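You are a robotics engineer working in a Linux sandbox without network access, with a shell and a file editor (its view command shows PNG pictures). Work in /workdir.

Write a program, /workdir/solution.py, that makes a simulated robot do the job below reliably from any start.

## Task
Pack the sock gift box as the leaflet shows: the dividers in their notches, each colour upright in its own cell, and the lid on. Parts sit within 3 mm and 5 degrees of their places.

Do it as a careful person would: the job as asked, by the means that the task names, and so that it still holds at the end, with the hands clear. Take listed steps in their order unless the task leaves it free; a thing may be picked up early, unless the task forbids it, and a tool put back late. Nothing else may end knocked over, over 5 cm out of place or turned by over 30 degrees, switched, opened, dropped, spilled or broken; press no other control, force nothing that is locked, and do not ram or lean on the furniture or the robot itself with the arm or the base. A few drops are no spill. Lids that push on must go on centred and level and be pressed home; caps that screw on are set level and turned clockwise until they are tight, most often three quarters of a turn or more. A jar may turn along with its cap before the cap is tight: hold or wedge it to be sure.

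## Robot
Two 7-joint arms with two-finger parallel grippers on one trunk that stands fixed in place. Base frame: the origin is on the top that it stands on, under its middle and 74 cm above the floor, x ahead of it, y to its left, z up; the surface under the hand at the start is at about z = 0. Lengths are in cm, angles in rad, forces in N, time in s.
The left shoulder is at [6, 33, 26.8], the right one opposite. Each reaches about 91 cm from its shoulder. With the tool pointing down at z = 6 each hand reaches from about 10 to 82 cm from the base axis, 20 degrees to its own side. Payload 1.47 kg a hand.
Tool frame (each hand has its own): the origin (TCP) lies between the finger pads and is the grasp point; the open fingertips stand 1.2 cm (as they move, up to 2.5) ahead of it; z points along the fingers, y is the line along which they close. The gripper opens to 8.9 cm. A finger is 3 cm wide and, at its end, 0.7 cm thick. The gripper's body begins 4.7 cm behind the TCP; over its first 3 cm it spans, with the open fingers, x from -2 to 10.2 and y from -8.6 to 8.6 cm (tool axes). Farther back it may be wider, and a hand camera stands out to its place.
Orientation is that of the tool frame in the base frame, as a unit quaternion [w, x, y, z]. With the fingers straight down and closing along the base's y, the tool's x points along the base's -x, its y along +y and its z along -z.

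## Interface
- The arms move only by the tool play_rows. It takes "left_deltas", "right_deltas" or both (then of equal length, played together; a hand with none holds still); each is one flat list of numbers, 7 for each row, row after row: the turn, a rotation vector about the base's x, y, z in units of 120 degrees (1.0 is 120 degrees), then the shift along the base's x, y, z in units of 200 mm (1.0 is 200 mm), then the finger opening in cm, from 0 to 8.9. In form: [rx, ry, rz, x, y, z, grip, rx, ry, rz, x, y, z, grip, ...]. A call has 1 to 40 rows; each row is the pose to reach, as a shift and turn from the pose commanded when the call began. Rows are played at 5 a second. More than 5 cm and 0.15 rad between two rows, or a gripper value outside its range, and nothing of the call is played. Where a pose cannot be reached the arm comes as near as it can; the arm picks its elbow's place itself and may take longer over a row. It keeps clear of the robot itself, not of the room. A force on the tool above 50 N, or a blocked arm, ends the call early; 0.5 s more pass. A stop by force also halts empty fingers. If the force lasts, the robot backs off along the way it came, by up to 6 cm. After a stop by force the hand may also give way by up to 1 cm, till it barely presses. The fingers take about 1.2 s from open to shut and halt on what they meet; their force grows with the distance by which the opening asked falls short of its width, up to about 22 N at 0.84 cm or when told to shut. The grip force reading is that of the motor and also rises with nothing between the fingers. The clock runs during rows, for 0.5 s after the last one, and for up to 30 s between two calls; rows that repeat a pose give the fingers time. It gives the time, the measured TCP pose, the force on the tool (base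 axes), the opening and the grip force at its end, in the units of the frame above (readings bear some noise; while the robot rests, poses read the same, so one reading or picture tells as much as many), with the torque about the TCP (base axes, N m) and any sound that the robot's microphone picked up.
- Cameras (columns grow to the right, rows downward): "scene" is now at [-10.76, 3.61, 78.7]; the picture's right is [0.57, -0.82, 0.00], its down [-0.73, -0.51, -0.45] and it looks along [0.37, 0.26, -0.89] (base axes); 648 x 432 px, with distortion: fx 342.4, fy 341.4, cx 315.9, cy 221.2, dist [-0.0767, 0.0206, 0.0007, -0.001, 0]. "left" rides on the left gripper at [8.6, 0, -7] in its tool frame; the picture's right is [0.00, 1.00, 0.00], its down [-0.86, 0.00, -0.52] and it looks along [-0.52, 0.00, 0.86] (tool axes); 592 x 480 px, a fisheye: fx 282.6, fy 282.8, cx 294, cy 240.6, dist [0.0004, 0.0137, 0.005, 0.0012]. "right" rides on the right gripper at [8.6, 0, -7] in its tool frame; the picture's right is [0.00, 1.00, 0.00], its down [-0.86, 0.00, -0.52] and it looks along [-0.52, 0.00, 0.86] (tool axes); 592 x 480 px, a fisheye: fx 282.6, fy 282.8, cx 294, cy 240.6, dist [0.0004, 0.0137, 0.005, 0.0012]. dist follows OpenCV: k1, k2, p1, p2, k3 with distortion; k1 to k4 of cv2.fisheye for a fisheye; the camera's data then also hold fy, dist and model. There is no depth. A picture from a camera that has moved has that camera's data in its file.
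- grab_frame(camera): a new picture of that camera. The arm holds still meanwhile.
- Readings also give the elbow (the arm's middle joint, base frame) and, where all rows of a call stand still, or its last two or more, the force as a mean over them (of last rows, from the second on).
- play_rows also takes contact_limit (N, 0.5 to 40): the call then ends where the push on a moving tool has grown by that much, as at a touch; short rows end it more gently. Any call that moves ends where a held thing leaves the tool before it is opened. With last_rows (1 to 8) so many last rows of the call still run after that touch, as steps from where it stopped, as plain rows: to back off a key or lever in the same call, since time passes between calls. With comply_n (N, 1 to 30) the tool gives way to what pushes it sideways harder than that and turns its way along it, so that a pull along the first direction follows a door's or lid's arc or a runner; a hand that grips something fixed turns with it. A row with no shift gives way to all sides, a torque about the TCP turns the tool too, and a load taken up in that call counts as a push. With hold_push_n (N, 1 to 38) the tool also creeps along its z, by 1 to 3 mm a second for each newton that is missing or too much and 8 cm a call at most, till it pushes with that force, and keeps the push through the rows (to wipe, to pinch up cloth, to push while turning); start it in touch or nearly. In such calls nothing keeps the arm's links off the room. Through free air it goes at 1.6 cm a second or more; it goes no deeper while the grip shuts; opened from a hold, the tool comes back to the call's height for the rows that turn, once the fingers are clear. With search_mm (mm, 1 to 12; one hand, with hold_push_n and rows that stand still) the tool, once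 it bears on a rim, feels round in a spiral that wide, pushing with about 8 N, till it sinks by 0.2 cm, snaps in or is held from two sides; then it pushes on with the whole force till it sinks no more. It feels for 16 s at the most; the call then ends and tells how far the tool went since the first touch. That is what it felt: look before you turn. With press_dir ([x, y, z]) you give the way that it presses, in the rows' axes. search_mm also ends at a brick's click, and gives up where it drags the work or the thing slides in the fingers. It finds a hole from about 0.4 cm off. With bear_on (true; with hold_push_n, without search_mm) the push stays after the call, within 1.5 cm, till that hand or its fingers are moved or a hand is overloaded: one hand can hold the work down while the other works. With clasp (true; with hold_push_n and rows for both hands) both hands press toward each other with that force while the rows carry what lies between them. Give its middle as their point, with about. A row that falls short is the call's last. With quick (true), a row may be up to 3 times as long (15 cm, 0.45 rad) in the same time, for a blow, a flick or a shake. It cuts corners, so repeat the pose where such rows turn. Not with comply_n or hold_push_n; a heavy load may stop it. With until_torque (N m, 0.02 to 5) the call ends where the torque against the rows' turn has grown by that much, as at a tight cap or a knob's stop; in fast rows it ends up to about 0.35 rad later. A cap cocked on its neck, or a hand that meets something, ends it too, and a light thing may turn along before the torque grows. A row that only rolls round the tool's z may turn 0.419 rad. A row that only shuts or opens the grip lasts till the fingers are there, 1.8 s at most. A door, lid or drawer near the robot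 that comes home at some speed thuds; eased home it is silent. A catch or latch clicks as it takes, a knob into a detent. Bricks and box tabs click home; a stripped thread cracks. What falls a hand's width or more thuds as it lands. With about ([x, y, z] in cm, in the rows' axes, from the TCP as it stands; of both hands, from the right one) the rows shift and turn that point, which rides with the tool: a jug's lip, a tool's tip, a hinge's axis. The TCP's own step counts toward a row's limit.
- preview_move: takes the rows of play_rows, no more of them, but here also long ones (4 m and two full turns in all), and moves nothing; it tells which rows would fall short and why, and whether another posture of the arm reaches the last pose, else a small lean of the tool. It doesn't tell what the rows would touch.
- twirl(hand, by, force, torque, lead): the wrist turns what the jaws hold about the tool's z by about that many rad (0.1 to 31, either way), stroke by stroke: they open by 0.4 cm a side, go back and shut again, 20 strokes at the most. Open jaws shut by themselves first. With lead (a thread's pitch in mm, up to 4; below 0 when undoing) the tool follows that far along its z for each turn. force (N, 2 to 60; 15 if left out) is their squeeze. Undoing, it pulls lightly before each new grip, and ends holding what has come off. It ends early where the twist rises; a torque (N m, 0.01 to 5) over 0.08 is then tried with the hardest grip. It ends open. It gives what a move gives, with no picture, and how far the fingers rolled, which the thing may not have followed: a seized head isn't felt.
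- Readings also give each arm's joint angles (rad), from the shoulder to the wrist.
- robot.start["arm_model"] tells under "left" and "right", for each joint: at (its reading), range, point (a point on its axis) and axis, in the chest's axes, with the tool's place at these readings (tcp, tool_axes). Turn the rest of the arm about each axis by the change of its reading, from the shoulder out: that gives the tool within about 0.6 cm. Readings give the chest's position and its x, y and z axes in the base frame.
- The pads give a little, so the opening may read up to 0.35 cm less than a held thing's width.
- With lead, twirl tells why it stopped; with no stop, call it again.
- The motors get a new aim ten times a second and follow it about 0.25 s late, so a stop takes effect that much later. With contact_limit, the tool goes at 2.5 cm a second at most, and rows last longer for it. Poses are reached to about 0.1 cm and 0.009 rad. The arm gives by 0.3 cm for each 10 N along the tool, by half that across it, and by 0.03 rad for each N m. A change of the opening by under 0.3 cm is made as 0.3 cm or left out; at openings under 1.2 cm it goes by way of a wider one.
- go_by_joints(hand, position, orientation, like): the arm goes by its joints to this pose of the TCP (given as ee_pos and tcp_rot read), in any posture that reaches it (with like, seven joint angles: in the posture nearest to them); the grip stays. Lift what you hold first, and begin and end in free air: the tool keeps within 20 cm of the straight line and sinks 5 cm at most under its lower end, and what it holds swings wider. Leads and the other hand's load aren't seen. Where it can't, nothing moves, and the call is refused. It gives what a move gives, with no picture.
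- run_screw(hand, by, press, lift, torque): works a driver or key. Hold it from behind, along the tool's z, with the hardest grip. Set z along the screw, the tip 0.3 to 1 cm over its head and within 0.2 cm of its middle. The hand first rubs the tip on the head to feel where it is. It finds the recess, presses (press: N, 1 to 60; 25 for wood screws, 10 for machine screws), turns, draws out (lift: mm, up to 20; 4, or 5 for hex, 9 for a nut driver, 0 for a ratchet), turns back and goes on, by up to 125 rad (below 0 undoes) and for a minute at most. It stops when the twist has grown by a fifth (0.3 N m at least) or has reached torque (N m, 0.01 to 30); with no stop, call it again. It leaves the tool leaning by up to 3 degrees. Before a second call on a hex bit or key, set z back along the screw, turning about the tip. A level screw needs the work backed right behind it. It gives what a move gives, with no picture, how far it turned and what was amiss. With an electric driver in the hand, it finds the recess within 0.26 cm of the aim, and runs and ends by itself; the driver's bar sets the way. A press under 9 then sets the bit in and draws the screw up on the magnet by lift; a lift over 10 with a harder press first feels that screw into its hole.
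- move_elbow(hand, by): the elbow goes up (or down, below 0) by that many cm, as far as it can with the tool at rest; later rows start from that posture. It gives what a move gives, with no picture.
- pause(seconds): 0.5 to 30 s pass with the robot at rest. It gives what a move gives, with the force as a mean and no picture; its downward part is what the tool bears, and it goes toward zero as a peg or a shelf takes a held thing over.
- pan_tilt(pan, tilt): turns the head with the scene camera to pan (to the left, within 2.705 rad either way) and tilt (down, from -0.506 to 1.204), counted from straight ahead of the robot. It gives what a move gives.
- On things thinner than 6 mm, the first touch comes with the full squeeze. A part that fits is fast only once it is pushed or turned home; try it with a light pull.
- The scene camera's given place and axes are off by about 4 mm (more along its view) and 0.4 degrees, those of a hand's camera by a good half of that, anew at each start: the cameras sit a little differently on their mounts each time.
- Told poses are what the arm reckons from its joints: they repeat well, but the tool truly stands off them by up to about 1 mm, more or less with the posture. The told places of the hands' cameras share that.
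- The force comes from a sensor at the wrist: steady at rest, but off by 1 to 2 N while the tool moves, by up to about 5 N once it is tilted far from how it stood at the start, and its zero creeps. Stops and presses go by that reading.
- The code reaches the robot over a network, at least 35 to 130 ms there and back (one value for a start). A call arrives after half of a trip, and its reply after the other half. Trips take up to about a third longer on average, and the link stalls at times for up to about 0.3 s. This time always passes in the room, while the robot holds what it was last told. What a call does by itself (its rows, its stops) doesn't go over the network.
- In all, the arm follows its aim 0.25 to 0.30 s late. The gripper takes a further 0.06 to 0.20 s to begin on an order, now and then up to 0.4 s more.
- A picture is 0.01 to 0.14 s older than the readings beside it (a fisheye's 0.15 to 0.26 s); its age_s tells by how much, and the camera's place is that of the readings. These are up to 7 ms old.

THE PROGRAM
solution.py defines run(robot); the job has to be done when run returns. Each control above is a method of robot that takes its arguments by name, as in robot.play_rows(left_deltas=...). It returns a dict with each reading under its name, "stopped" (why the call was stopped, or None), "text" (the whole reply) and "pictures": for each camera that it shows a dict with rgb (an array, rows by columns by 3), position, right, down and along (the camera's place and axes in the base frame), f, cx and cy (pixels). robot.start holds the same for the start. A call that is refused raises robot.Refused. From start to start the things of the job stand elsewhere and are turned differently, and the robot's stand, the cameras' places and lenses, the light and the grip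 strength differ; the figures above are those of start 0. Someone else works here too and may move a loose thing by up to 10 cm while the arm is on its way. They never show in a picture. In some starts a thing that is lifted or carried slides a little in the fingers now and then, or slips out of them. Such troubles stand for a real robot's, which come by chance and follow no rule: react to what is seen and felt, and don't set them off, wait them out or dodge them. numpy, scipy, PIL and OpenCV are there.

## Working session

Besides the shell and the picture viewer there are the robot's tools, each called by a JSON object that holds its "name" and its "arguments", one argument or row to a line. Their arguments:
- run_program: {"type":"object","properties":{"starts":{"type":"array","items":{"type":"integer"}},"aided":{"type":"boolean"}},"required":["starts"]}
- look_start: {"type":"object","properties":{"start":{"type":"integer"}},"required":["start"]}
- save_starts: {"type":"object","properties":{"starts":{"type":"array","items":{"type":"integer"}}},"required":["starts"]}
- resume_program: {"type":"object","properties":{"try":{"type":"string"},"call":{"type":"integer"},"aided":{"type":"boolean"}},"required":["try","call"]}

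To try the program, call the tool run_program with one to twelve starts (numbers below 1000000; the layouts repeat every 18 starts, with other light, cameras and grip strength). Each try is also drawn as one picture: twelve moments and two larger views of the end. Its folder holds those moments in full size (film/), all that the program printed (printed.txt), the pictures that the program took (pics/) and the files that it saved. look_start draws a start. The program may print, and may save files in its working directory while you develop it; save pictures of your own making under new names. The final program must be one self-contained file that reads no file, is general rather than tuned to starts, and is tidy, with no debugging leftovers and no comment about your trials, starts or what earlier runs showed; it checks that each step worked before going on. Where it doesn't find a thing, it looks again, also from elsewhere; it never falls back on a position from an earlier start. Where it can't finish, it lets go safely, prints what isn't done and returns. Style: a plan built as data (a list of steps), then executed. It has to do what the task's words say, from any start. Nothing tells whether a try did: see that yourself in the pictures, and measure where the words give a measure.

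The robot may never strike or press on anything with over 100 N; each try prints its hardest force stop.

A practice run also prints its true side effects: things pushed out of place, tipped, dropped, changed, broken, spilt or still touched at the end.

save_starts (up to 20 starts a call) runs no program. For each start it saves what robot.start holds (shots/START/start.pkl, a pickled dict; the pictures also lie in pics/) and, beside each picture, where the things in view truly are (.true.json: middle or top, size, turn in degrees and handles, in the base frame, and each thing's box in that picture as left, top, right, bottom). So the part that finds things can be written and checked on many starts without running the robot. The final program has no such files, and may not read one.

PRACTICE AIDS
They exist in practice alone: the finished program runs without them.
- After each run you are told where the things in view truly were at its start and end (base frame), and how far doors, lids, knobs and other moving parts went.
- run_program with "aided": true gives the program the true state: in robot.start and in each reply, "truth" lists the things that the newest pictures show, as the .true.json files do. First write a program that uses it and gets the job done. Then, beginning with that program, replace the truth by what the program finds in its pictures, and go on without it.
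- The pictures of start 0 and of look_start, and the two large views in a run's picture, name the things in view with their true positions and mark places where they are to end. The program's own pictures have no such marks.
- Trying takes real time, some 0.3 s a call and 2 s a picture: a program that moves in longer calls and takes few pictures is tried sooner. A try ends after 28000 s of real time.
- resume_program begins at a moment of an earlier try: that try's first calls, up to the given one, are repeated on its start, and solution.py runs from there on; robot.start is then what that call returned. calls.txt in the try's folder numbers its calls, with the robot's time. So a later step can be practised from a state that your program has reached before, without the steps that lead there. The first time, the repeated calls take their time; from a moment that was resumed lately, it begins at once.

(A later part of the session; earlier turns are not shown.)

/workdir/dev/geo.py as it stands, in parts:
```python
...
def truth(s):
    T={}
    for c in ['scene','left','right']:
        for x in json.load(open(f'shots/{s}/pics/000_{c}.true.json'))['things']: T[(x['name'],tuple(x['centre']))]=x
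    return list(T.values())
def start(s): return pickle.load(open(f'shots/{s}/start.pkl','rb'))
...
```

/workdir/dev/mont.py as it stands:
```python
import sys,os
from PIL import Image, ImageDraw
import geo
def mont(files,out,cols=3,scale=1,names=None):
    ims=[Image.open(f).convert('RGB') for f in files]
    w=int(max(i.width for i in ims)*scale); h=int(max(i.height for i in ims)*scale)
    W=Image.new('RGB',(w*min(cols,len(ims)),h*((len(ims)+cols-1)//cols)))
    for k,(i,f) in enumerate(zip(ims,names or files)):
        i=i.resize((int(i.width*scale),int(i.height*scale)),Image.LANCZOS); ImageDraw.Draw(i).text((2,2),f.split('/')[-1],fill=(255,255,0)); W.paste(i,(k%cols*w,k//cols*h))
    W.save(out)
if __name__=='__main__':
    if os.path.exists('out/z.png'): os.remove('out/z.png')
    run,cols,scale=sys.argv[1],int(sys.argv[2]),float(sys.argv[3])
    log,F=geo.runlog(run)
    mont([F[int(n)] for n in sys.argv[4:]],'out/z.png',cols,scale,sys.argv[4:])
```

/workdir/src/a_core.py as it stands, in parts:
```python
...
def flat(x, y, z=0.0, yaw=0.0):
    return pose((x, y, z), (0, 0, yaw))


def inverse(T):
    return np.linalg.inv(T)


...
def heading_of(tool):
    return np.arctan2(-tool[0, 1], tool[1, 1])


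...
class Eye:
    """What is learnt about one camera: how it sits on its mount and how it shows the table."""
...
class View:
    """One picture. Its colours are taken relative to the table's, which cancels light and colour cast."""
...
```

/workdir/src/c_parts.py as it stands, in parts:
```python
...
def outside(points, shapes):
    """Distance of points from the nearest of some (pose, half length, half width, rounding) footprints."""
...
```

View /workdir/start0/pics/000_scene.png

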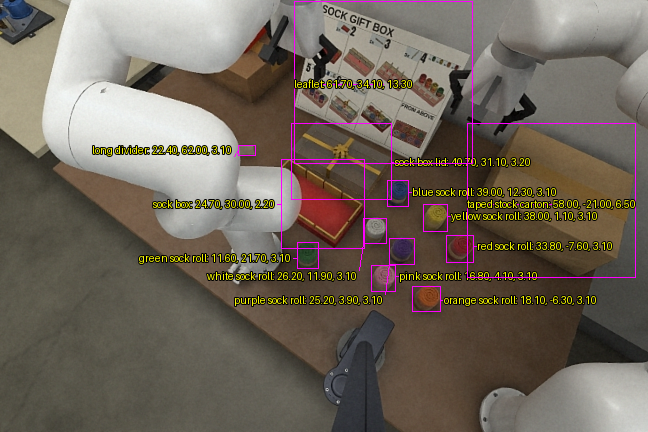

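```bash
cd /workdir && cat dev/t_find.py dev/m.py; ls runs/005_start0; cat runs/005_start0/printed.txt | cut -c1-220 | head -150
```

```text
exec(''.join(open(f'src/{f}.py').read() for f in ['a_core','b_fit','c_parts']))
import geo,time,collections,sys
np.set_printoptions(precision=2,suppress=True,linewidth=200)
S=collections.defaultdict(list); TM=collections.Counter()
for s in range(38):
    st=geo.start(s); TT=geo.truth(s); T={x['name']:x for x in TT}
    fr=lambda x: flat(*x['centre'][:2],0,np.radians(x['yaw']))
    taken=[(fr(T['sock box']),*BOX_HALF,1),(fr(T['sock box lid']),*BOX_HALF,0)]
    for c in ['scene','left','right']:
        v=View(st['pictures'][c],Eye())
        def test(name,f):
            t0=time.time(); r=f(); TM[name.split()[-1]]+=time.time()-t0
            cand=[x for x in TT if x['name']==name]
            uv=v.project(np.array([cand[0]['centre']]))[0]; vis=(30<uv[0]<560 and 20<uv[1]<(420 if c=='scene' else 280))
            k=(name if 'roll' not in name else 'roll',c)
            if r is None:
                if vis: S[k].append(None); 
                if vis and (c!='scene' or 'roll' in name): print('miss',s,c,name,uv.round())
                return
            d=min(np.linalg.norm(r[:2,3]-x['centre'][:2]) for x in cand)
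            if d>1.8: print('FALSE',s,c,name,r[:2,3])
            else: S[k].append(d)
        test('sock box',lambda:find_box(v)); test('sock box lid',lambda:find_lid(v))
        if c=='left':
            test('long divider',lambda:find_divider(v,23.5,taken)); test('short divider',lambda:find_divider(v,11.9,taken))
        for col in list(TONES)[:8]: test(col+' sock roll',lambda:find_roll(v,col,taken))
for k,v in sorted(S.items()):
    d=[x for x in v if x is not None]; print(k,len(d),'of',len(v),np.percentile(d,[50,100]) if d else '')
print(TM)
exec(open('src/a_core.py').read()+open('src/b_fit.py').read()+open('dev/exp1.py').read())
import geo
np.set_printoptions(precision=3,suppress=True,linewidth=200)
log,F=geo.runlog(5); e=Eye(); View(geo.load(geo.rundir(5)+'/pics/000_left.png'),e); e.mount=np.array([-0.071,-0.009,0.073,0,.001,0])
TONES={'blue':((-.52,-.74,-.2),(.3,.35,1.2)),'pink':((.24,-.41,.2),(.2,.18,1)),'purple':((.12,-.86,-.3),(.3,.35,1.2)),'white':((-.2,-.18,.5),(.11,.11,.8)),'yellow':((-.06,.8,0),(.15,.32,1))}
def outline(T,eye,R,rho,H):
    c=place(inverse(T),eye); phi=np.linspace(0,2*np.pi,60,endpoint=False); rad_=np.c_[np.cos(phi),np.sin(phi),0*phi]
    ring=(R-rho)*rad_+[0,0,H-rho]; v=c-ring; a=(v*rad_).sum(1); b=v[:,2]
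    n=unit(rad_*np.abs(b)[:,None]-Z*(a*np.sign(b))[:,None]); P=ring+rho*n
    return place(T,np.stack([P,P+.05*np.cross(Z,rad_),P+.05*n],1)),n[:,2]
P={'white':(26.2,11.9),'pink':(16.8,4.1),'purple':(25.2,3.9),'blue':(39,12.3),'yellow':(38,1.1)}
for col,p in P.items():
    ev=[]
    for i in [4,8,10,12,14,89,91,112]:
        v=View(geo.load(F[i]),e); keep=outline(flat(*p),v.camera()[:3,3],2.4,.4,6.2)[1]>-.05
        ev.append(Evidence(v,v.like(col),lambda x,v=v,keep=keep:(outline(flat(p[0]+x[0],p[1]+x[1]),v.camera()[:3,3],2.4+x[2],.4+x[3],6.2+x[4])[0][keep],v.camera()),.2))
    x=fit(ev,[.3,.3,.3,.3,.02]); print(col,x,[(int(k.hits(x).sum()),len(k.found)) for k in ev])
# lid ribbon
L=flat(40.7,31.1,0,rad(-89)); ev=[]
def rib(x):
    h=4.2+x[3]; w=1.2+x[4]; o=[]
    for s in(1,-1):
        o+=[strip([s*3.5,0,h],[s*11.8,0,h],w),strip([0,s*3.3,h],[0,s*6.1,h],w),edge([s*(12.2+x[5]),-.5,h],[s*(12.2+x[5]),.5,h],s*X,.1)]
    return np.concatenate(o)
for i in [4,8,10,12,14,112,114]:
    v=View(geo.load(F[i]),e); ev.append(Evidence(v,v.rgb[...,1]-v.rgb[...,2],lambda x,v=v:(place(L@flat(x[0],x[1],0,x[2]),rib(x)),v.camera())))
x=fit(ev,[.3,.3,.05,.3,.3,.3]); print('lid',x,[(int(k.hits(x).sum()),len(k.found),round(k.misses(x)[k.hits(x)].std(),2)) for k in ev])
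im=np.hstack([cv2.resize(geo.load(F[i])['rgb'][y:y+200,x:x+200],None,fx=3,fy=3,interpolation=cv2.INTER_CUBIC) for i,x,y in[(98,195,190),(39,270,170),(70,230,200)]]); geo.save(im)
calls.txt
film
film.png
log.pkl
pics
printed.txt
solution.py
 right t 2.3 to [35. -5. 30.] err [ 0.05  0.   -0.08] [-0.11  0.    0.11] F [0.0, 0.0, 0.1] M [0.02, 0.01, 0.0] w 8.89 0.2 None ['left_mean force', 'right_mean force']
 left t 9.0 to [26.7 30.  14. ] err [-0.02  0.   -0.04] [-0.   -0.11  0.11] F [-0.2, -0.1, 0.2] M [0.01, -0.02, 0.0] w 8.89 0.1 None ['left_mean force', 'right_mean force']
pic left 4
 left t 12.9 to [26.7 30.  14. ] err [0.03 0.02 0.  ] [-0.16  0.    0.  ] F [-0.1, -0.1, 0.6] M [0.01, -0.01, 0.0] w 8.89 0.0 None ['left_mean force', 'right_mean force']
pic left 6
 left t 16.7 to [26.7 30.  14. ] err [0.01 0.   0.04] [-0.11  0.    0.11] F [0.0, -0.2, 0.1] M [0.02, -0.01, 0.01] w 8.89 0.1 None ['left_mean force', 'right_mean force']
pic left 8
 left t 20.6 to [26.7 30.  14. ] err [0.06 0.01 0.01] [-0.16  0.    0.16] F [0.1, -0.1, 0.2] M [0.01, 0.02, 0.01] w 8.89 0.0 None ['left_mean force', 'right_mean force']
pic left 10
 left t 22.2 to [26.7 30.  22. ] err [-0.06 -0.02  0.03] [-0.16  0.    0.16] F [0.0, 0.2, 0.0] M [-0.03, 0.01, 0.0] w 8.89 0.0 None ['left_mean force', 'right_mean force']
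pic left 12
 left t 24.1 to [26.7 30.  10. ] err [-0.03  0.02  0.04] [-0.16  0.    0.16] F [-0.1, 0.0, 0.3] M [-0.01, -0.02, 0.01] w 8.89 0.1 None ['left_mean force', 'right_mean force']
pic left 14
[ 0.11  0.18 -0.06 -0.71 -0.09  0.73  0.    0.01  0.  ] [(np.int64(312), np.float64(0.24)), (np.int64(312), np.float64(0.18)), (np.int64(312), np.float64(0.37)), (np.int64(312), np.float64(0.2)), (np.int64(312), np.float
hold left t 25.5 to [26.7 30.  10. ] err [-0.03  0.02  0.05] [-0.16  0.    0.16] F [-0.3, 0.0, 0.2] M [0.0, -0.05, 0.01] w 8.89 0.0 None ['left_mean force', 'right_mean force']
 left t 26.6 to [26.75 30.   10.  ] err [-0.04  0.02  0.04] [-0.16  0.    0.16] F [0.0, 0.1, 0.4] M [-0.02, 0.0, 0.01] w 8.89 0.0 None ['left_mean force', 'right_mean force']
 left t 27.8 to [26.8 30.  10. ] err [ 0.05 -0.01  0.03] [-0.16  0.    0.16] F [-0.1, 0.0, 0.2] M [0.0, -0.02, 0.01] w 8.89 0.0 None ['left_mean force', 'right_mean force']
 left t 29.0 to [26.8  30.05 10.  ] err [0.   0.02 0.04] [-0.16  0.    0.16] F [-0.1, 0.1, 0.3] M [-0.02, -0.02, 0.01] w 8.89 0.1 None ['left_mean force', 'right_mean force']
 left t 30.2 to [26.7 30.  10. ] err [0.01 0.   0.03] [-0.16  0.   -0.09] F [-0.1, 0.0, 0.2] M [0.0, -0.01, 0.01] w 8.89 0.0 None ['left_mean force', 'right_mean force']
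 left t 31.4 to [26.7 30.  10. ] err [0.02 0.   0.03] [-0.16  0.    0.13] F [-0.2, 0.1, 0.2] M [-0.02, -0.02, 0.01] w 8.89 0.1 None ['left_mean force', 'right_mean force']
 left t 32.5 to [26.7 30.  10. ] err [0.02 0.   0.03] [-0.39  0.   -0.32] F [0.2, 0.1, 0.1] M [-0.02, 0.04, 0.01] w 8.89 0.0 None ['left_mean force', 'right_mean force']
 left t 33.7 to [26.7 30.  10. ] err [0.02 0.   0.03] [-0.16 -0.   -0.32] F [0.1, 0.2, 0.1] M [-0.04, 0.02, 0.01] w 8.89 0.1 None ['left_mean force', 'right_mean force']
 right t 37.5 to [34.7 13.  17. ] err [ 0.07 -3.63  2.56] [ -5.27   3.1  -24.03] F [-0.1, -0.3, 0.2] M [0.02, -0.01, 0.0] w 8.89 0.0 None ['right hand out of reach, approached as far as the arm can']
 left t 39.1 to [26.72 30.01 16.  ] err [ 0.03  0.   -0.02] [-0.16  0.   -0.  ] F [0.0, 0.2, 0.0] M [-0.03, 0.01, 0.01] w 8.89 0.0 None ['left_mean force', 'right_mean force']
 left t 42.3 to [22.4 62.  11. ] err [-0.07 -0.01 -0.02] [0.11 0.2  0.03] F [0.1, -0.2, 0.1] M [0.03, 0.02, 0.0] w 2.21 0.0 None ['left_mean force', 'right_mean force']
pic left 26
div [-0.05 -0.02  0.  ] 144 144
 left t 45.5 to [22.35 62.03  5.7 ] err [ 0.01 -0.02 -0.03] [ 0.11  0.2  -0.11] F [-0.1, 0.2, 0.3] M [-0.04, -0.01, 0.01] w 2.21 0.0 None ['left_mean force', 'right_mean force']
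pic left 28
shut left t 47.8 to [22.35 62.03  5.7 ] err [ 0.01 -0.01 -0.03] [ 0.11  0.2  -0.11] F [-0.1, 0.2, 0.1] M [-0.02, -0.04, 0.01] w 0.29 19.2 None ['left_mean force', 'right_mean force']
pic left 30
 left t 49.6 to [22.35 62.03  6.7 ] err [ 0.01 -0.01  0.  ] [ 0.11  0.2  -0.11] F [0.1, 0.2, 0.0] M [-0.03, 0.02, 0.0] w 0.29 19.3 None ['left_mean force', 'right_mean force']
 left t 51.8 to [22.35 62.03 12.7 ] err [-0.01 -0.01  0.01] [ 0.11  0.2  -0.11] F [-0.2, 0.1, -0.1] M [-0.02, -0.03, 0.0] w 0.29 19.8 None ['left_mean force', 'right_mean force']
pic left 33
[{'name': 'long divider', 'centre': [22.3, 62.0, 10.1], 'size': [23.5, 0.3, 3.8], 'yaw': -57.0, 'tilt': 0, 'foot_top_z': [8.2, 12.1]}, {'name': 'short divider', 'centre': [13.8, 56.4, 3.1], 'size': [11.9, 0.3, 3.8], 'yaw
 left t 55.0 to [24.72 29.98 12.87] err [-0.06 -0.02 -0.01] [ 0.04  0.14 -0.11] F [-0.2, 0.0, 0.0] M [0.0, -0.02, 0.01] w 0.29 19.7 None ['left_mean force', 'right_mean force']
pic left 35
pic right 36
 left t 56.6 to [24.72 29.98  9.47] err [0.05 0.05 0.  ] [ 0.04  0.14 -0.11] F [-0.3, 0.3, 0.1] M [-0.04, -0.03, 0.01] w 0.29 18.0 None ['left_mean force', 'right_mean force']
pic left 38
pic right 39
[{'name': 'long divider', 'centre': [24.7, 30.0, 6.9], 'size': [23.5, 0.3, 3.8], 'yaw': -93.0, 'tilt': 0, 'foot_top_z': [5.0, 8.8]}]
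insert 3.8 left t 58.9 to [24.72 29.98  8.67] err [-0.03 -0.05  0.01] [ 0.04  0.14 -0.11] F [0.5, 0.2, 0.0] M [-0.03, 0.05, 0.03] w 0.29 19.2 None ['left_mean force', 'right_mean force']
insert 3.2 left t 60.7 to [24.72 29.98  8.07] err [-0.06  0.    0.01] [ 0.04  0.14 -0.11] F [0.0, 0.2, -0.1] M [-0.04, 0.0, 0.01] w 0.29 19.0 None ['left_mean force', 'right_mean force']
insert 2.6 left t 62.5 to [24.72 29.98  7.47] err [-0.02  0.   -0.02] [ 0.04  0.14 -0.11] F [0.1, 0.1, 0.3] M [-0.01, 0.02, 0.01] w 0.29 19.3 None ['left_mean force', 'right_mean force']
insert 2 left t 64.5 to [24.72 29.98  6.87] err [-0.02 -0.01  0.01] [ 0.04  0.14 -0.11] F [-0.1, 0.3, -0.3] M [-0.04, -0.01, 0.0] w 0.29 19.0 None ['left_mean force', 'right_mean force']
insert 1.2 left t 66.6 to [24.72 29.98  6.07] err [0.01 0.01 0.01] [ 0.04  0.14 -0.11] F [-0.1, 0.0, 0.0] M [-0.01, -0.02, 0.01] w 0.29 18.9 None ['left_mean force', 'right_mean force']
insert 0.6 left t 68.6 to [24.72 29.98  5.47] err [ 0.    0.   -0.01] [ 0.04  0.14 -0.11] F [0.1, 0.0, -0.3] M [0.0, 0.01, 0.01] w 0.29 19.0 None ['left_mean force', 'right_mean force']
insert 0.15 left t 70.2 to [24.72 29.98  5.02] err [ 0.01 -0.01  0.01] [ 0.04  0.14 -0.11] F [0.1, 0.1, -0.1] M [-0.01, 0.01, 0.01] w 0.29 19.0 None ['left_mean force', 'right_mean force']
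insert 0 left t 71.6 to [24.72 29.98  4.87] err [-0.04 -0.03  0.  ] [ 0.04  0.14 -0.11] F [0.0, 0.1, 0.2] M [0.01, -0.01, 0.0] w 0.29 19.3 None ['left_mean force', 'right_mean force']
insert -0.15 left t 73.0 to [24.72 29.98  4.72] err [ 0.05 -0.02  0.13] [-0.12  0.14 -0.28] F [0.6, 0.3, 4.7] M [0.23, -0.01, -0.13] w 0.31 19.0 None ['left_mean force', 'right_mean force']
insert -0.3 left t 73.9 to [24.72 29.98  4.57] err [ 0.08 -0.03  0.29] [-0.12  0.14 -0.11] F [0.0, -0.2, 1.7] M [0.03, -0.03, -0.08] w 0.29 19.7 stopped in row 2 (left hand): the force on the tool changed by as much as w
pic left 50
pic right 51
 left t 75.6 to [24.8  29.95  4.86] err [ 0.    0.   -0.01] [ 0. -0. -0.] F [0.2, 0.2, 0.1] M [-0.04, 0.04, 0.01] w 2.21 0.1 None ['left_mean force', 'right_mean force']
 left t 77.8 to [24.8  29.95 10.86] err [0.   0.03 0.02] [ 0. -0. -0.] F [0.2, 0.2, 0.0] M [-0.04, 0.03, 0.0] w 2.21 0.1 None ['left_mean force', 'right_mean force']
pic left 54
[{'name': 'sock box', 'centre': [24.7, 30.0, 2.2], 'size': [24.5, 12.9, 4.4], 'yaw': -93.0, 'tilt': 0, 'foot_top_z': [0.0, 4.4]}, {'name': 'long divider', 'centre': [24.7, 29.9, 2.3], 'size': [23.5, 0.3, 3.8], 'yaw': -93
 left t 79.3 to [24.8  29.98 16.  ] err [-0.06  0.02  0.  ] [ 0.   -0.    0.08] F [0.0, 0.3, -0.1] M [-0.05, 0.0, 0.0] w 2.21 0.2 None ['left_mean force', 'right_mean force']
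 left t 82.3 to [21.13 57.72 11.  ] err [-0.08  0.04 -0.06] [0.05 0.1  0.03] F [0.3, 0.0, 0.2] M [0.0, 0.04, 0.01] w 2.21 0.1 None ['left_mean force', 'right_mean force']
pic left 57
div [-0.03 -0.05 -0.  ] 73 78
 left t 85.4 to [21.07 57.71  5.7 ] err [-0.07 -0.02  0.03] [ 0.01  0.26 -0.04] F [-0.3, 0.3, 0.2] M [-0.06, -0.04, 0.01] w 2.21 0.0 None ['left_mean force', 'right_mean force']
pic left 59
shut left t 87.5 to [21.07 57.71  5.7 ] err [ 0.02 -0.    0.02] [ 0.01  0.26 -0.04] F [-0.1, 0.2, 0.0] M [-0.03, -0.02, 0.01] w 0.29 19.4 None ['left_mean force', 'right_mean force']
pic left 61
 left t 89.3 to [21.07 57.71  6.7 ] err [-0.06  0.01 -0.01] [ 0.05  0.1  -0.04] F [0.3, 0.2, -0.3] M [0.0, 0.03, 0.01] w 0.29 18.8 None ['left_mean force', 'right_mean force']
 left t 91.5 to [21.07 57.71 12.7 ] err [-0.05 -0.02 -0.01] [0.05 0.1  0.12] F [-0.2, 0.0, 0.3] M [-0.01, -0.03, 0.0] w 0.29 18.8 None ['left_mean force', 'right_mean force']
pic left 64
[{'name': 'long divider', 'centre': [24.7, 29.9, 2.3], 'size': [23.5, 0.3, 3.8], 'yaw': -93.0, 'tilt': 0, 'foot_top_z': [0.4, 4.2]}, {'name': 'short divider', 'centre': [13.8, 56.4, 3.1], 'size': [11.9, 0.3, 3.8], 'yaw':
 left t 94.2 to [27.87 35.68 12.92] err [ 0.01 -0.03 -0.03] [-0.14 -0.03 -0.11] F [-0.2, 0.4, 0.2] M [-0.06, -0.04, 0.0] w 0.29 18.9 None ['left_mean force', 'right_mean force']
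pic left 66
pic right 67
 left t 95.7 to [27.87 35.68  9.52] err [-0.04  0.06  0.01] [-0.02 -0.04 -0.23] F [0.1, 0.3, 0.3] M [-0.04, 0.01, 0.01] w 0.29 19.0 None ['left_mean force', 'right_mean force']
pic left 69
pic right 70
[{'name': 'long divider', 'centre': [24.7, 29.9, 2.3], 'size': [23.5, 0.3, 3.8], 'yaw': -93.0, 'tilt': 0, 'foot_top_z': [0.4, 4.2]}, {'name': 'short divider', 'centre': [13.8, 56.4, 3.1], 'size': [11.9, 0.3, 3.8], 'yaw':
insert 3.8 left t 98.0 to [27.87 35.68  8.72] err [0.01 0.04 0.  ] [-0.02 -0.04 -0.23] F [-0.4, -0.3, 0.3] M [0.05, -0.06, 0.01] w 0.29 19.1 None ['left_mean force', 'right_mean force']
insert 3.2 left t 99.8 to [27.87 35.68  8.12] err [-0.02  0.01 -0.02] [-0.02 -0.04 -0.12] F [-0.2, 0.5, 0.2] M [-0.07, -0.03, 0.0] w 0.29 18.8 None ['left_mean force', 'right_mean force']
insert 2.6 left t 101.6 to [27.87 35.68  7.52] err [-0.04  0.01 -0.01] [-0.02 -0.04 -0.12] F [0.0, 0.0, 0.0] M [0.0, 0.01, 0.01] w 0.29 19.0 None ['left_mean force', 'right_mean force']
insert 2 left t 103.6 to [27.87 35.68  6.92] err [-0.03 -0.    0.03] [-0.02 -0.04 -0.23] F [-0.2, 0.2, 0.2] M [-0.04, -0.03, 0.01] w 0.29 18.9 None ['left_mean force', 'right_mean force']
insert 1.2 left t 105.8 to [27.87 35.68  6.12] err [-0.03  0.03  0.05] [-0.02 -0.04 -0.12] F [0.1, 0.0, 0.0] M [0.0, 0.02, 0.0] w 0.29 18.7 None ['left_mean force', 'right_mean force']
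insert 0.6 left t 107.7 to [27.87 35.68  5.52] err [-0.02  0.02  0.02] [-0.02  0.08 -0.23] F [0.0, 0.0, 0.3] M [-0.01, 0.0, 0.01] w 0.29 18.9 None ['left_mean force', 'right_mean force']
insert 0.15 left t 109.3 to [27.87 35.68  5.07] err [-0.07  0.04 -0.  ] [-0.02  0.08 -0.23] F [-0.1, 0.4, -0.2] M [-0.06, -0.02, 0.0] w 0.29 18.9 None ['left_mean force', 'right_mean force']
insert 0 left t 110.7 to [27.87 35.68  4.92] err [-0.03  0.01  0.02] [-0.02 -0.04 -0.23] F [-0.2, 0.3, -0.2] M [-0.05, -0.02, 0.0] w 0.29 18.9 None ['left_mean force', 'right_mean force']
insert -0.15 left t 112.1 to [27.87 35.68  4.77] err [0.01 0.02 0.14] [-0.02  0.08 -0.12] F [-0.8, 0.4, 4.2] M [-0.02, -0.01, 0.01] w 0.29 18.3 None ['left_mean force', 'right_mean force']
insert -0.3 left t 113.2 to [27.87 35.68  4.62] err [ 0.02 -0.    0.29] [-0.14 -0.03 -0.11] F [0.0, 0.3, 1.1] M [-0.07, -0.02, 0.01] w 0.29 19.0 stopped in row 3 (left hand): the force on the tool changed by as much as w
pic left 81
pic right 82
 left t 115.1 to [27.89 35.68  4.91] err [0. 0. 0.] [ 0. -0. -0.] F [-0.4, 0.3, 0.0] M [-0.05, -0.06, 0.01] w 2.21 0.0 None ['left_mean force', 'right_mean force']
 left t 117.3 to [27.89 35.68 10.91] err [ 0.03  0.02 -0.05] [ 0. -0. -0.] F [-0.1, 0.2, 0.2] M [-0.03, -0.02, 0.0] w 2.21 0.0 None ['left_mean force', 'right_mean force']
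pic left 85
[{'name': 'sock box', 'centre': [24.7, 30.0, 2.2], 'size': [24.5, 12.9, 4.4], 'yaw': -93.0, 'tilt': 0, 'foot_top_z': [0.0, 4.4]}, {'name': 'long divider', 'centre': [24.7, 30.0, 2.3], 'size': [23.5, 0.3, 3.8], 'yaw': -92
 right t 121.9 to [35. -5. 30.] err [ 0.08 -3.65  2.66] [ -5.43   3.   -24.26] F [0.1, 0.1, 0.2] M [0.0, 0.01, 0.0] w 8.89 0.1 None ['left_mean force', 'right_mean force']
 left t 123.3 to [27.89 35.68 16.91] err [-0.01  0.01 -0.03] [ 0. -0. -0.] F [-0.4, 0.2, 0.0] M [-0.04, -0.06, 0.0] w 2.21 0.1 None ['left_mean force', 'right_mean force']
 left t 126.5 to [26.2 11.9 13. ] err [ 0.01 -0.01 -0.02] [0.09 0.21 0.08] F [-0.2, 0.2, 0.0] M [-0.04, -0.03, 0.0] w 7.49 0.1 None ['left_mean force', 'right_mean force']
pic left 89
 left t 130.1 to [26.2 11.9  6.6] err [-0.04 -0.01 -0.05] [0.09 0.21 0.08] F [-0.2, 0.0, -0.1] M [-0.01, -0.03, 0.01] w 7.49 0.0 None ['left_mean force', 'right_mean force']
pic left 91
roll left t 131.8 to [26.2 11.9  6.6] err [-0.04 -0.01 -0.05] [0.09 0.21 0.08] F [-0.3, 0.4, 0.0] M [-0.06, -0.04, 0.01] w 5.41 0.1 None ['left_mean force', 'right_mean force']
roll left t 133.0 to [26.2 11.9  6.6] err [-0.04 -0.01 -0.05] [0.09 0.21 0.08] F [-0.3, 0.0, -0.1] M [0.0, -0.05, 0.01] w 4.99 0.0 None ['left_mean force', 'right_mean force']
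roll left t 134.1 to [26.2 11.9  6.6] err [-0.04 -0.01 -0.05] [0.09 0.21 0.08] F [-0.5, 0.3, -0.1] M [-0.03, -0.06, 0.0] w 4.81 3.2 None ['left_mean force', 'right_mean force']
roll left t 135.5 to [26.2 11.9  6.6] err [-0.04 -0.01 -0.04] [0.09 0.21 0.08] F [-0.6, 0.4, 0.4] M [-0.06, -0.08, 0.0] w 4.81 11.9 None ['left_mean force', 'right_mean force']
roll left t 136.9 to [26.2 11.9  6.6] err [-0.04 -0.01 -0.04] [0.09 0.21 0.08] F [-0.4, 0.4, 0.1] M [-0.06, -0.06, 0.01] w 4.81 21.0 None ['left_mean force', 'right_mean force']
roll left t 138.1 to [26.2 11.9  6.6] err [-0.04 -0.01 -0.04] [0.09 0.21 0.08] F [-0.4, 0.3, 0.2] M [-0.05, -0.05, 0.01] w 4.81 21.7 None ['left_mean force', 'right_mean force']
pic left 98
 left t 140.7 to [26.2 11.9 14.6] err [-0.02  0.01  0.01] [0.09 0.21 0.08] F [-0.5, 0.3, -0.9] M [-0.05, -0.08, 0.0] w 4.81 20.9 None ['left_mean force', 'right_mean force']
pic left 100
[{'name': 'white sock roll', 'centre': [26.2, 11.9, 11.1], 'size': [4.8, 4.8, 6.2], 'yaw': 93.0, 'tilt': 0, 'foot_top_z': [8.0, 14.2]}]
 right t 144.8 to [34.2 -2.1 12. ] err [ 0.13 -3.93  4.51] [-13.27  18.26 -28.98] F [0.1, 0.0, 0.1] M [-0.02, 0.03, 0.02] w 8.89 0.0 None ['right hand out of reach, approached as far as the arm can']
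pic right 102
 right t 149.4 to [ 35. -10.  30.] err [ 0.11 -3.92  4.53] [-11.19   6.41 -34.39] F [0.0, 0.1, 0.1] M [-0.01, -0.01, 0.0] w 8.89 0.1 None ['left_mean force', 'right_mean force']
 left t 152.4 to [22.18 38.8  12.5 ] err [-0.03 -0.03 -0.03] [0.35 0.22 0.19] F [-0.7, 0.5, -0.7] M [-0.08, -0.1, 0.01] w 4.81 21.5 None ['left_mean force', 'right_mean force']
pic left 105
 left t 155.7 to [22.18 38.8   7.  ] err [ 0.02 -0.   -0.01] [0.3  0.12 0.19] F [-0.3, 0.3, -0.6] M [-0.04, -0.04, 0.01] w 4.76 20.9 None ['left_mean force', 'right_mean force']
pic left 107
 left t 157.5 to [22.18 38.8   7.  ] err [ 0.02 -0.   -0.01] [0.3  0.12 0.19] F [-0.5, 0.3, -0.2] M [-0.04, -0.08, 0.01] w 6.16 0.1 None ['left_mean force', 'right_mean force']
 left t 159.9 to [22.18 38.8  14.  ] err [-0.02 -0.06  0.  ] [0.3  0.12 0.19] F [-0.6, 0.6, -0.5] M [-0.08, -0.09, 0.01] w 6.16 0.0 None ['left_mean force', 'right_mean force']
pic left 110
[{'name': 'white sock roll', 'centre': [22.2, 38.8, 3.5], 'size': [4.8, 4.8, 6.2], 'yaw': 94.0, 'tilt': 0, 'foot_top_z': [0.4, 6.6]}]
 left t 162.6 to [40.7 31.1 13. ] err [ 0.03 -0.01  0.02] [-0.    0.34  0.03] F [-0.4, 0.2, -0.3] M [-0.03, -0.06, 0.0] w 6.97 0.1 None ['left_mean force', 'right_mean force']
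pic left 112
 left t 166.0 to [40.7 31.1  6.9] err [ 0.01 -0.01 -0.03] [-0.    0.34  0.03] F [-0.2, 0.6, 0.0] M [-0.1, -0.03, 0.01] w 6.97 0.1 None ['left_mean force', 'right_mean force']
pic left 114
bow left t 168.1 to [40.7 31.1  6.9] err [ 0.02  0.   -0.01] [-0.    0.34  0.03] F [-0.2, 0.5, -0.3] M [-0.13, -0.04, 0.02] w 4.0 21.7 None ['left_mean force', 'right_mean force']
pic left 116
 left t 170.8 to [40.7 31.1 14.9] err [-0.01 -0.01 -0.04] [-0.    0.34  0.03] F [-0.8, 0.6, -0.5] M [-0.1, -0.12, 0.01] w 4.0 21.6 None ['left_mean force', 'right_mean force']
pic left 118
[{'name': 'sock box lid', 'centre': [40.7, 31.1, 11.2], 'size': [24.4, 12.8, 6.4], 'yaw': -89.0, 'tilt': 0, 'foot_top_z': [8.0, 14.4]}]
 left t 173.0 to [24.74 29.99 14.89] err [-0.01  0.02 -0.04] [ 0.22 -0.12  0.04] F [-0.5, 0.5, -0.3] M [-0.07, -0.08, 0.0] w 4.0 21.9 None ['left_mean force', 'right_mean force']
 left t 174.2 to [24.74 29.99 12.09] err [-0.01  0.   -0.05] [ 0.22 -0.12  0.04] F [-0.6, 0.5, -0.4] M [-0.07, -0.08, 0.01] w 4.0 21.6 None ['left_mean force', 'right_mean force']
pic left 121
lid 4.4 left t 176.4 to [24.74 29.99 11.29] err [ 0.    0.01 -0.03] [ 0.22 -0.12  0.04] F [-0.4, 0.6, -0.5] M [-0.09, -0.06, 0.01] w 4.0 21.8 None ['left_mean force', 'right_mean force']
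lid 4 left t 178.0 to [24.74 29.99 10.89] err [ 0.01 -0.01  0.01] [ 0.22 -0.12  0.04] F [-0.6, 0.6, -0.6] M [-0.09, -0.07, 0.01] w 4.0 21.8 None ['left_mean force', 'right_mean force']
lid 3.6 left t 179.6 to [24.74 29.99 10.49] err [ 0.02 -0.01 -0.02] [ 0.22 -0.12  0.04] F [-0.4, 0.7, -0.2] M [-0.11, -0.06, 0.01] w 4.0 21.9 None ['left_mean force', 'right_mean force']
lid 3.2 left t 181.2 to [24.74 29.99 10.09] err [ 0.02 -0.04  0.02] [ 0.22 -0.12  0.04] F [-0.4, 0.4, -0.4] M [-0.05, -0.05, 0.01] w 4.0 21.9 None ['left_mean force', 'right_mean force']
lid 3 left t 182.6 to [24.74 29.99  9.89] err [-0.03  0.05  0.02] [ 0.1  -0.12  0.04] F [-0.7, 0.6, 0.2] M [-0.18, -0.1, 0.03] w 4.0 21.3 None ['left_mean force', 'right_mean force']
lid 2.8 left t 183.9 to [24.74 29.99  9.69] err [0.06 0.   0.18] [ 0.1  -0.12 -0.07] F [-0.7, 0.4, 5.1] M [0.21, -0.14, 0.17] w 4.0 21.6 None ['left_mean force', 'right_mean force']
lid 2.6 left t 185.3 to [24.74 29.99  9.49] err [ 0.08 -0.03  0.35] [ 0.33 -0.24 -0.07] F [-1.0, 3.1, 12.3] M [-0.07, -0.03, -0.12] w 4.0 22.3 None ['left_mean force', 'right_mean force']
lid 2.2 left t 186.9 to [24.74 29.99  9.09] err [ 0.09 -0.03  0.73] [ 0.33 -0.24 -0.07] F [-2.0, 1.7, 19.9] M [0.03, -0.08, -0.08] w 4.0 22.1 None ['left_mean force', 'right_mean force']
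lid 1.8 left t 188.4 to [24.74 29.99  8.69] err [ 0.11 -0.06  1.01] [ 0.1  -0.23 -0.07] F [0.0, -0.3, 3.0] M [0.12, -0.02, -0.06] w 4.0 21.5 stopped in row 5 (left hand): the force on the tool changed by as much as was a
pic left 131
 left t 190.5 to [24.85 29.93  9.7 ] err [ 0.04  0.01 -0.09] [-0.  0. -0.] F [-0.9, 0.4, -0.1] M [-0.06, -0.13, 0.01] w 6.97 0.0 None ['left_mean force', 'right_mean force']
 left t 193.1 to [24.85 29.93 17.7 ] err [ 0.    0.03 -0.04] [-0.  0. -0.] F [-0.3, 0.6, -0.4] M [-0.09, -0.04, 0.01] w 6.97 0.1 None ['left_mean force', 'right_mean force']
pic left 134
[{'name': 'sock box', 'centre': [24.8, 30.0, 2.2], 'size': [24.5, 12.9, 4.4], 'yaw': -92.0, 'tilt': 0, 'foot_top_z': [0.0, 4.4]}, {'name': 'sock box lid', 'centre': [24.9, 29.9, 6.2], 'size': [24.4, 12.8, 6.4], 'yaw': -9
cpu 2.082192251 calls 135
```

```bash
cd /workdir && PYTHONPATH=dev python3 dev/mont.py 5 3 1 26 33 38 57 69 85
```

```text
Traceback (most recent call last):
  File "/workdir/dev/mont.py", line 3, in <module>
    import geo
  File "/workdir/dev/geo.py", line 1, in <module>
    import numpy as np, cv2, json, pickle
ModuleNotFoundError: No module named 'cv2'
```

View /workdir/out/z.png

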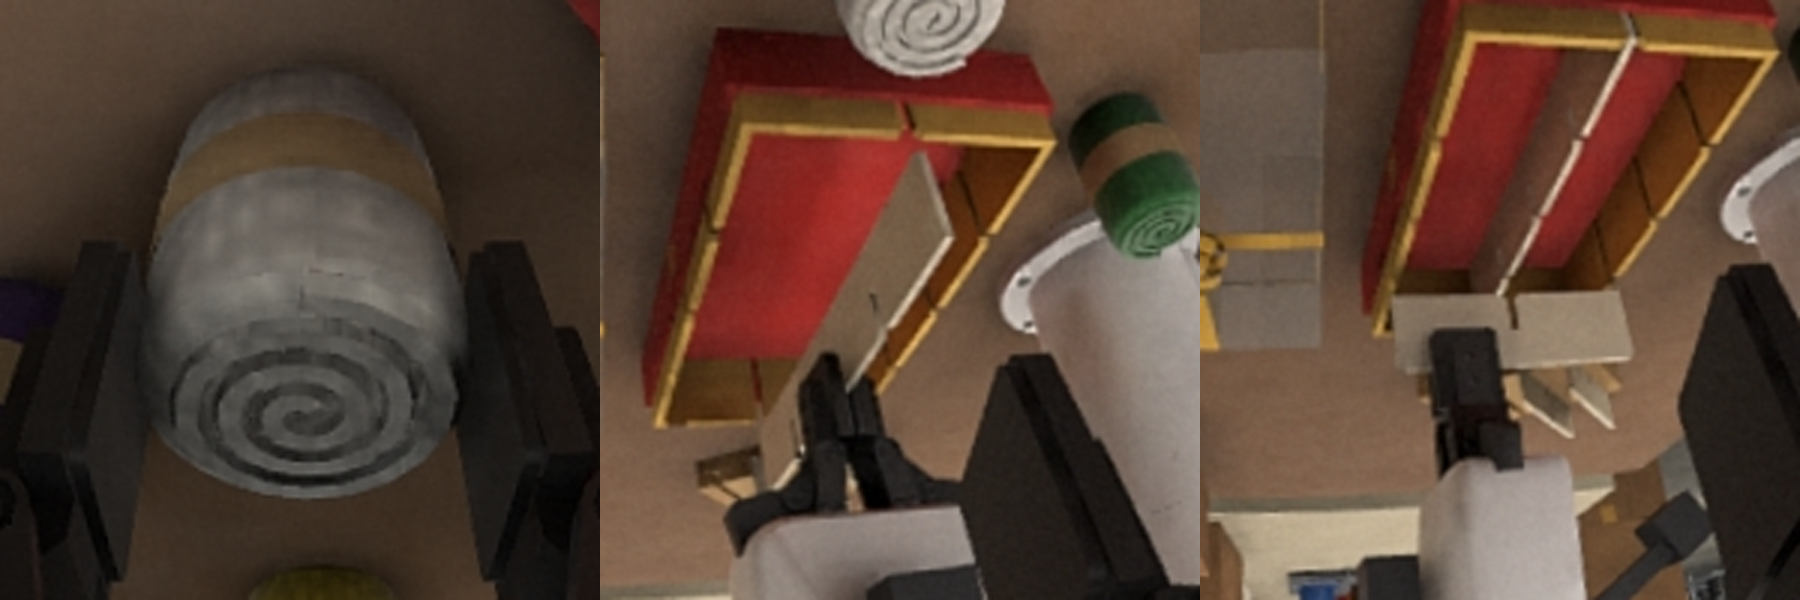

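```bash
cd /workdir && echo $PYTHONPATH; python3 dev/mont.py 5 3 1 26 33 38 57 69 85
```

```text
(no output)
```

View /workdir/out/z.png

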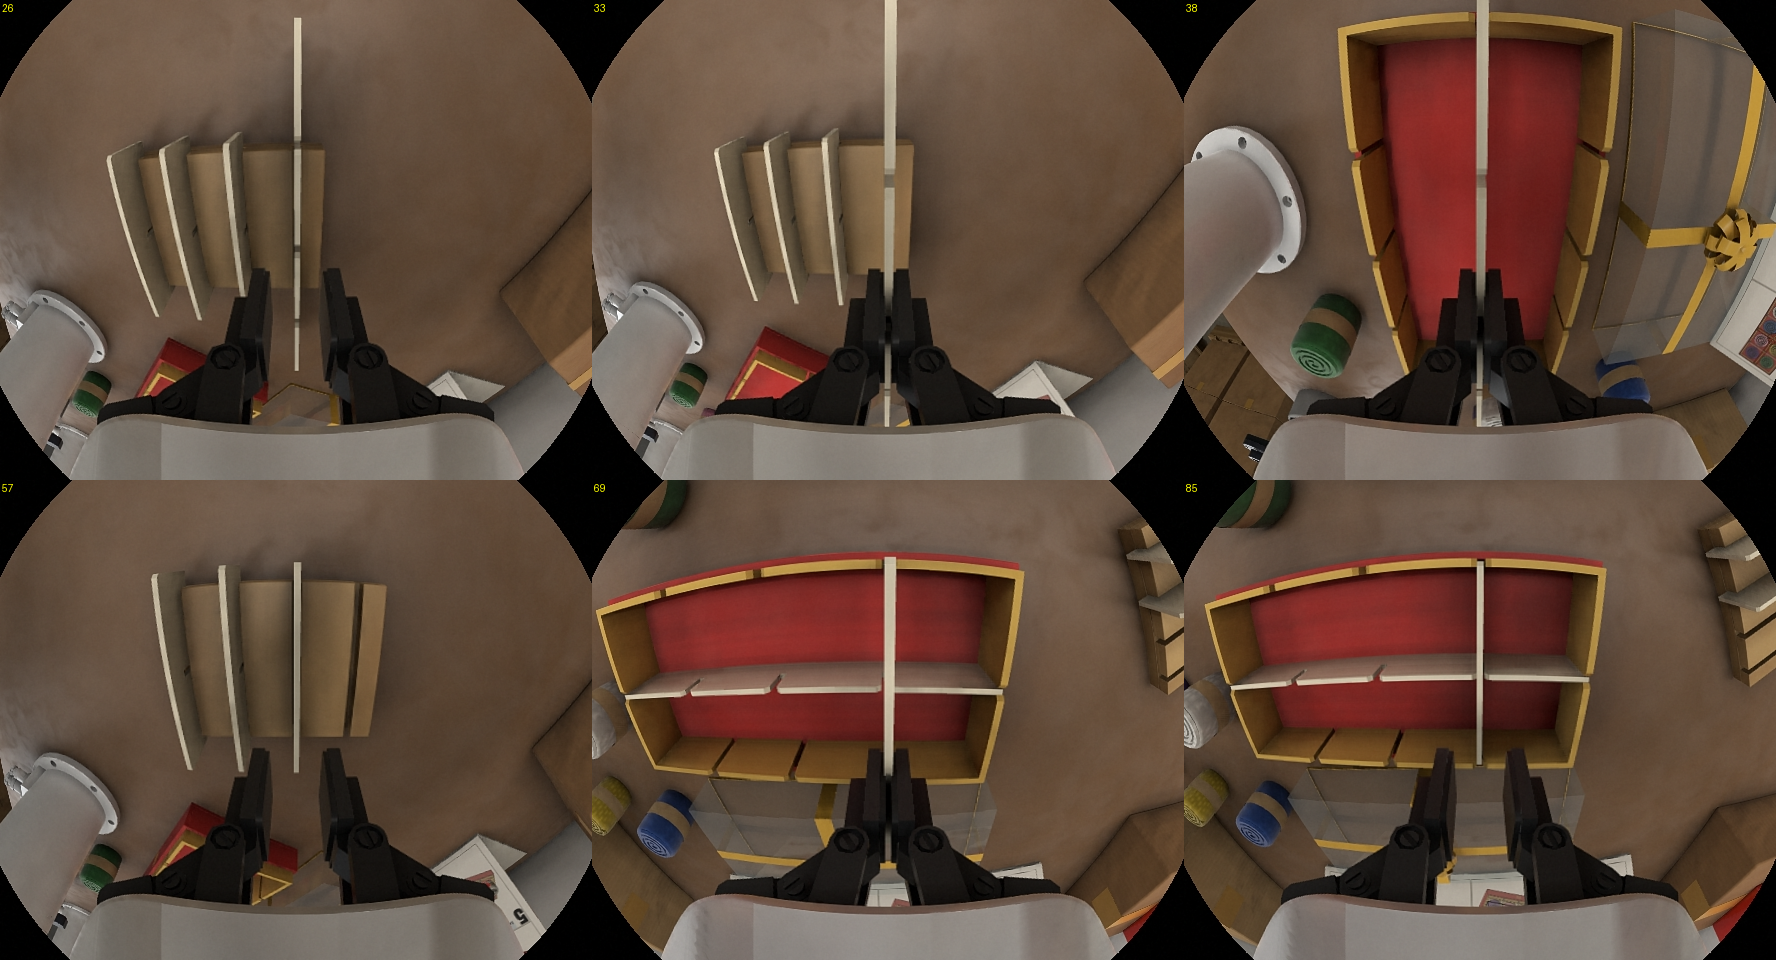

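```bash
cd /workdir && cat > dev/q.py <<'E'
exec(''.join(open(f'src/{f}.py').read() for f in ['a_core','b_fit','c_parts']))
import geo
np.set_printoptions(precision=2,suppress=True,linewidth=220)
st=geo.start(0); print([k for k in st]); 
for h in('left','right'):
    m=st['arm_model'][h]; print(h,np.array(m['range']).T,np.array(m['point'])[0])
for s in range(20):
    st=geo.start(s); T={x['name']:x for x in geo.truth(s)}
    o=[]
    for h in('left','right'):
        A=np.eye(4); A[:3,:3]=Rotation.from_quat(st[h+'_tcp_rot'],scalar_first=True).as_matrix(); A[:3,3]=st[h+'_ee_pos']
        v=View(st['pictures'][h],Eye()); C=inverse(A)@v.told
        o.append(f"{A[:3,3].round()} hd {np.degrees(heading_of(A)):.0f} j{np.array(st[h+'_joint angles'])[[0,2,4,6]].round(1)} cam {C[:3,3]}")
    c=T['taped stock carton']; C=flat(*c['centre'][:2],0,np.radians(c['yaw']))
    d=sorted((round(float(outside(np.array(x['centre']),[(C,c['size'][0]/2,c['size'][1]/2,0)])),1),x['centre'][:2]) for n,x in T.items() if 'roll' in n)[0]
    print(s,*o,d,st['chest position'])
print({k:v for k,v in T.items() if 'roll' not in k})
E
python3 dev/q.py
```

```text
['stopped', 'text', 'time', 'left_ee_pos', 'left_tcp_rot', 'left_contact_force', 'left_moment', 'left_grip_width', 'left_finger_force', 'left_joint angles', 'left_elbow', 'right_ee_pos', 'right_tcp_rot', 'right_contact_force', 'right_moment', 'right_grip_width', 'right_finger_force', 'right_joint angles', 'right_elbow', 'chest position', 'chest axes', 'head pan, tilt', 'pictures', 'arm_model']
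left [[-3.05 -2.02 -3.05 -0.05 -3.05 -1.66 -3.05]
 [ 3.05  2.06  3.05  3.16  3.05  3.11  3.05]] [ 6. 33.  0.]
right [[-3.05 -2.02 -3.05 -0.05 -3.05 -1.66 -3.05]
 [ 3.05  2.06  3.05  3.16  3.05  3.11  3.05]] [  6. -33.   0.]
0 [37. 41. 30.] hd -0 j[-0.6  0.3  0.1  2.8] cam [ 8.65  0.02 -7.11] [49.  5. 27.] hd 0 j[ 0.6  0.2 -0.1 -2.4] cam [ 8.59  0.03 -7.02] (10.0, [38.0, 1.1]) [-0.0, -0.01, 26.8]
1 [ 7. 73. 33.] hd -0 j[-1.5 -0.  -0.   1.6] cam [ 8.59 -0.05 -7.14] [46.  8. 27.] hd -0 j[ 0.7  0.1 -0.  -2.3] cam [ 8.61 -0.02 -7.01] (8.8, [38.2, -0.3]) [0.01, 0.01, 26.78]Traceback (most recent call last):
  File "/workdir/dev/q.py", line 14, in <module>
    c=T['taped stock carton']; C=flat(*c['centre'][:2],0,np.radians(c['yaw']))
      ~^^^^^^^^^^^^^^^^^^^^^^
KeyError: 'taped stock carton'
```

```bash
cd /workdir && python3 - <<'E'
import sys; sys.path.insert(0,'dev')
from mont import mont
mont([f'shots/{s}/pics/000_scene.png' for s in (1,2,4,5,7,8,10,13,16)],'out/z.png',3,1,[str(s) for s in (1,2,4,5,7,8,10,13,16)])
E
```

```text
(no output)
```

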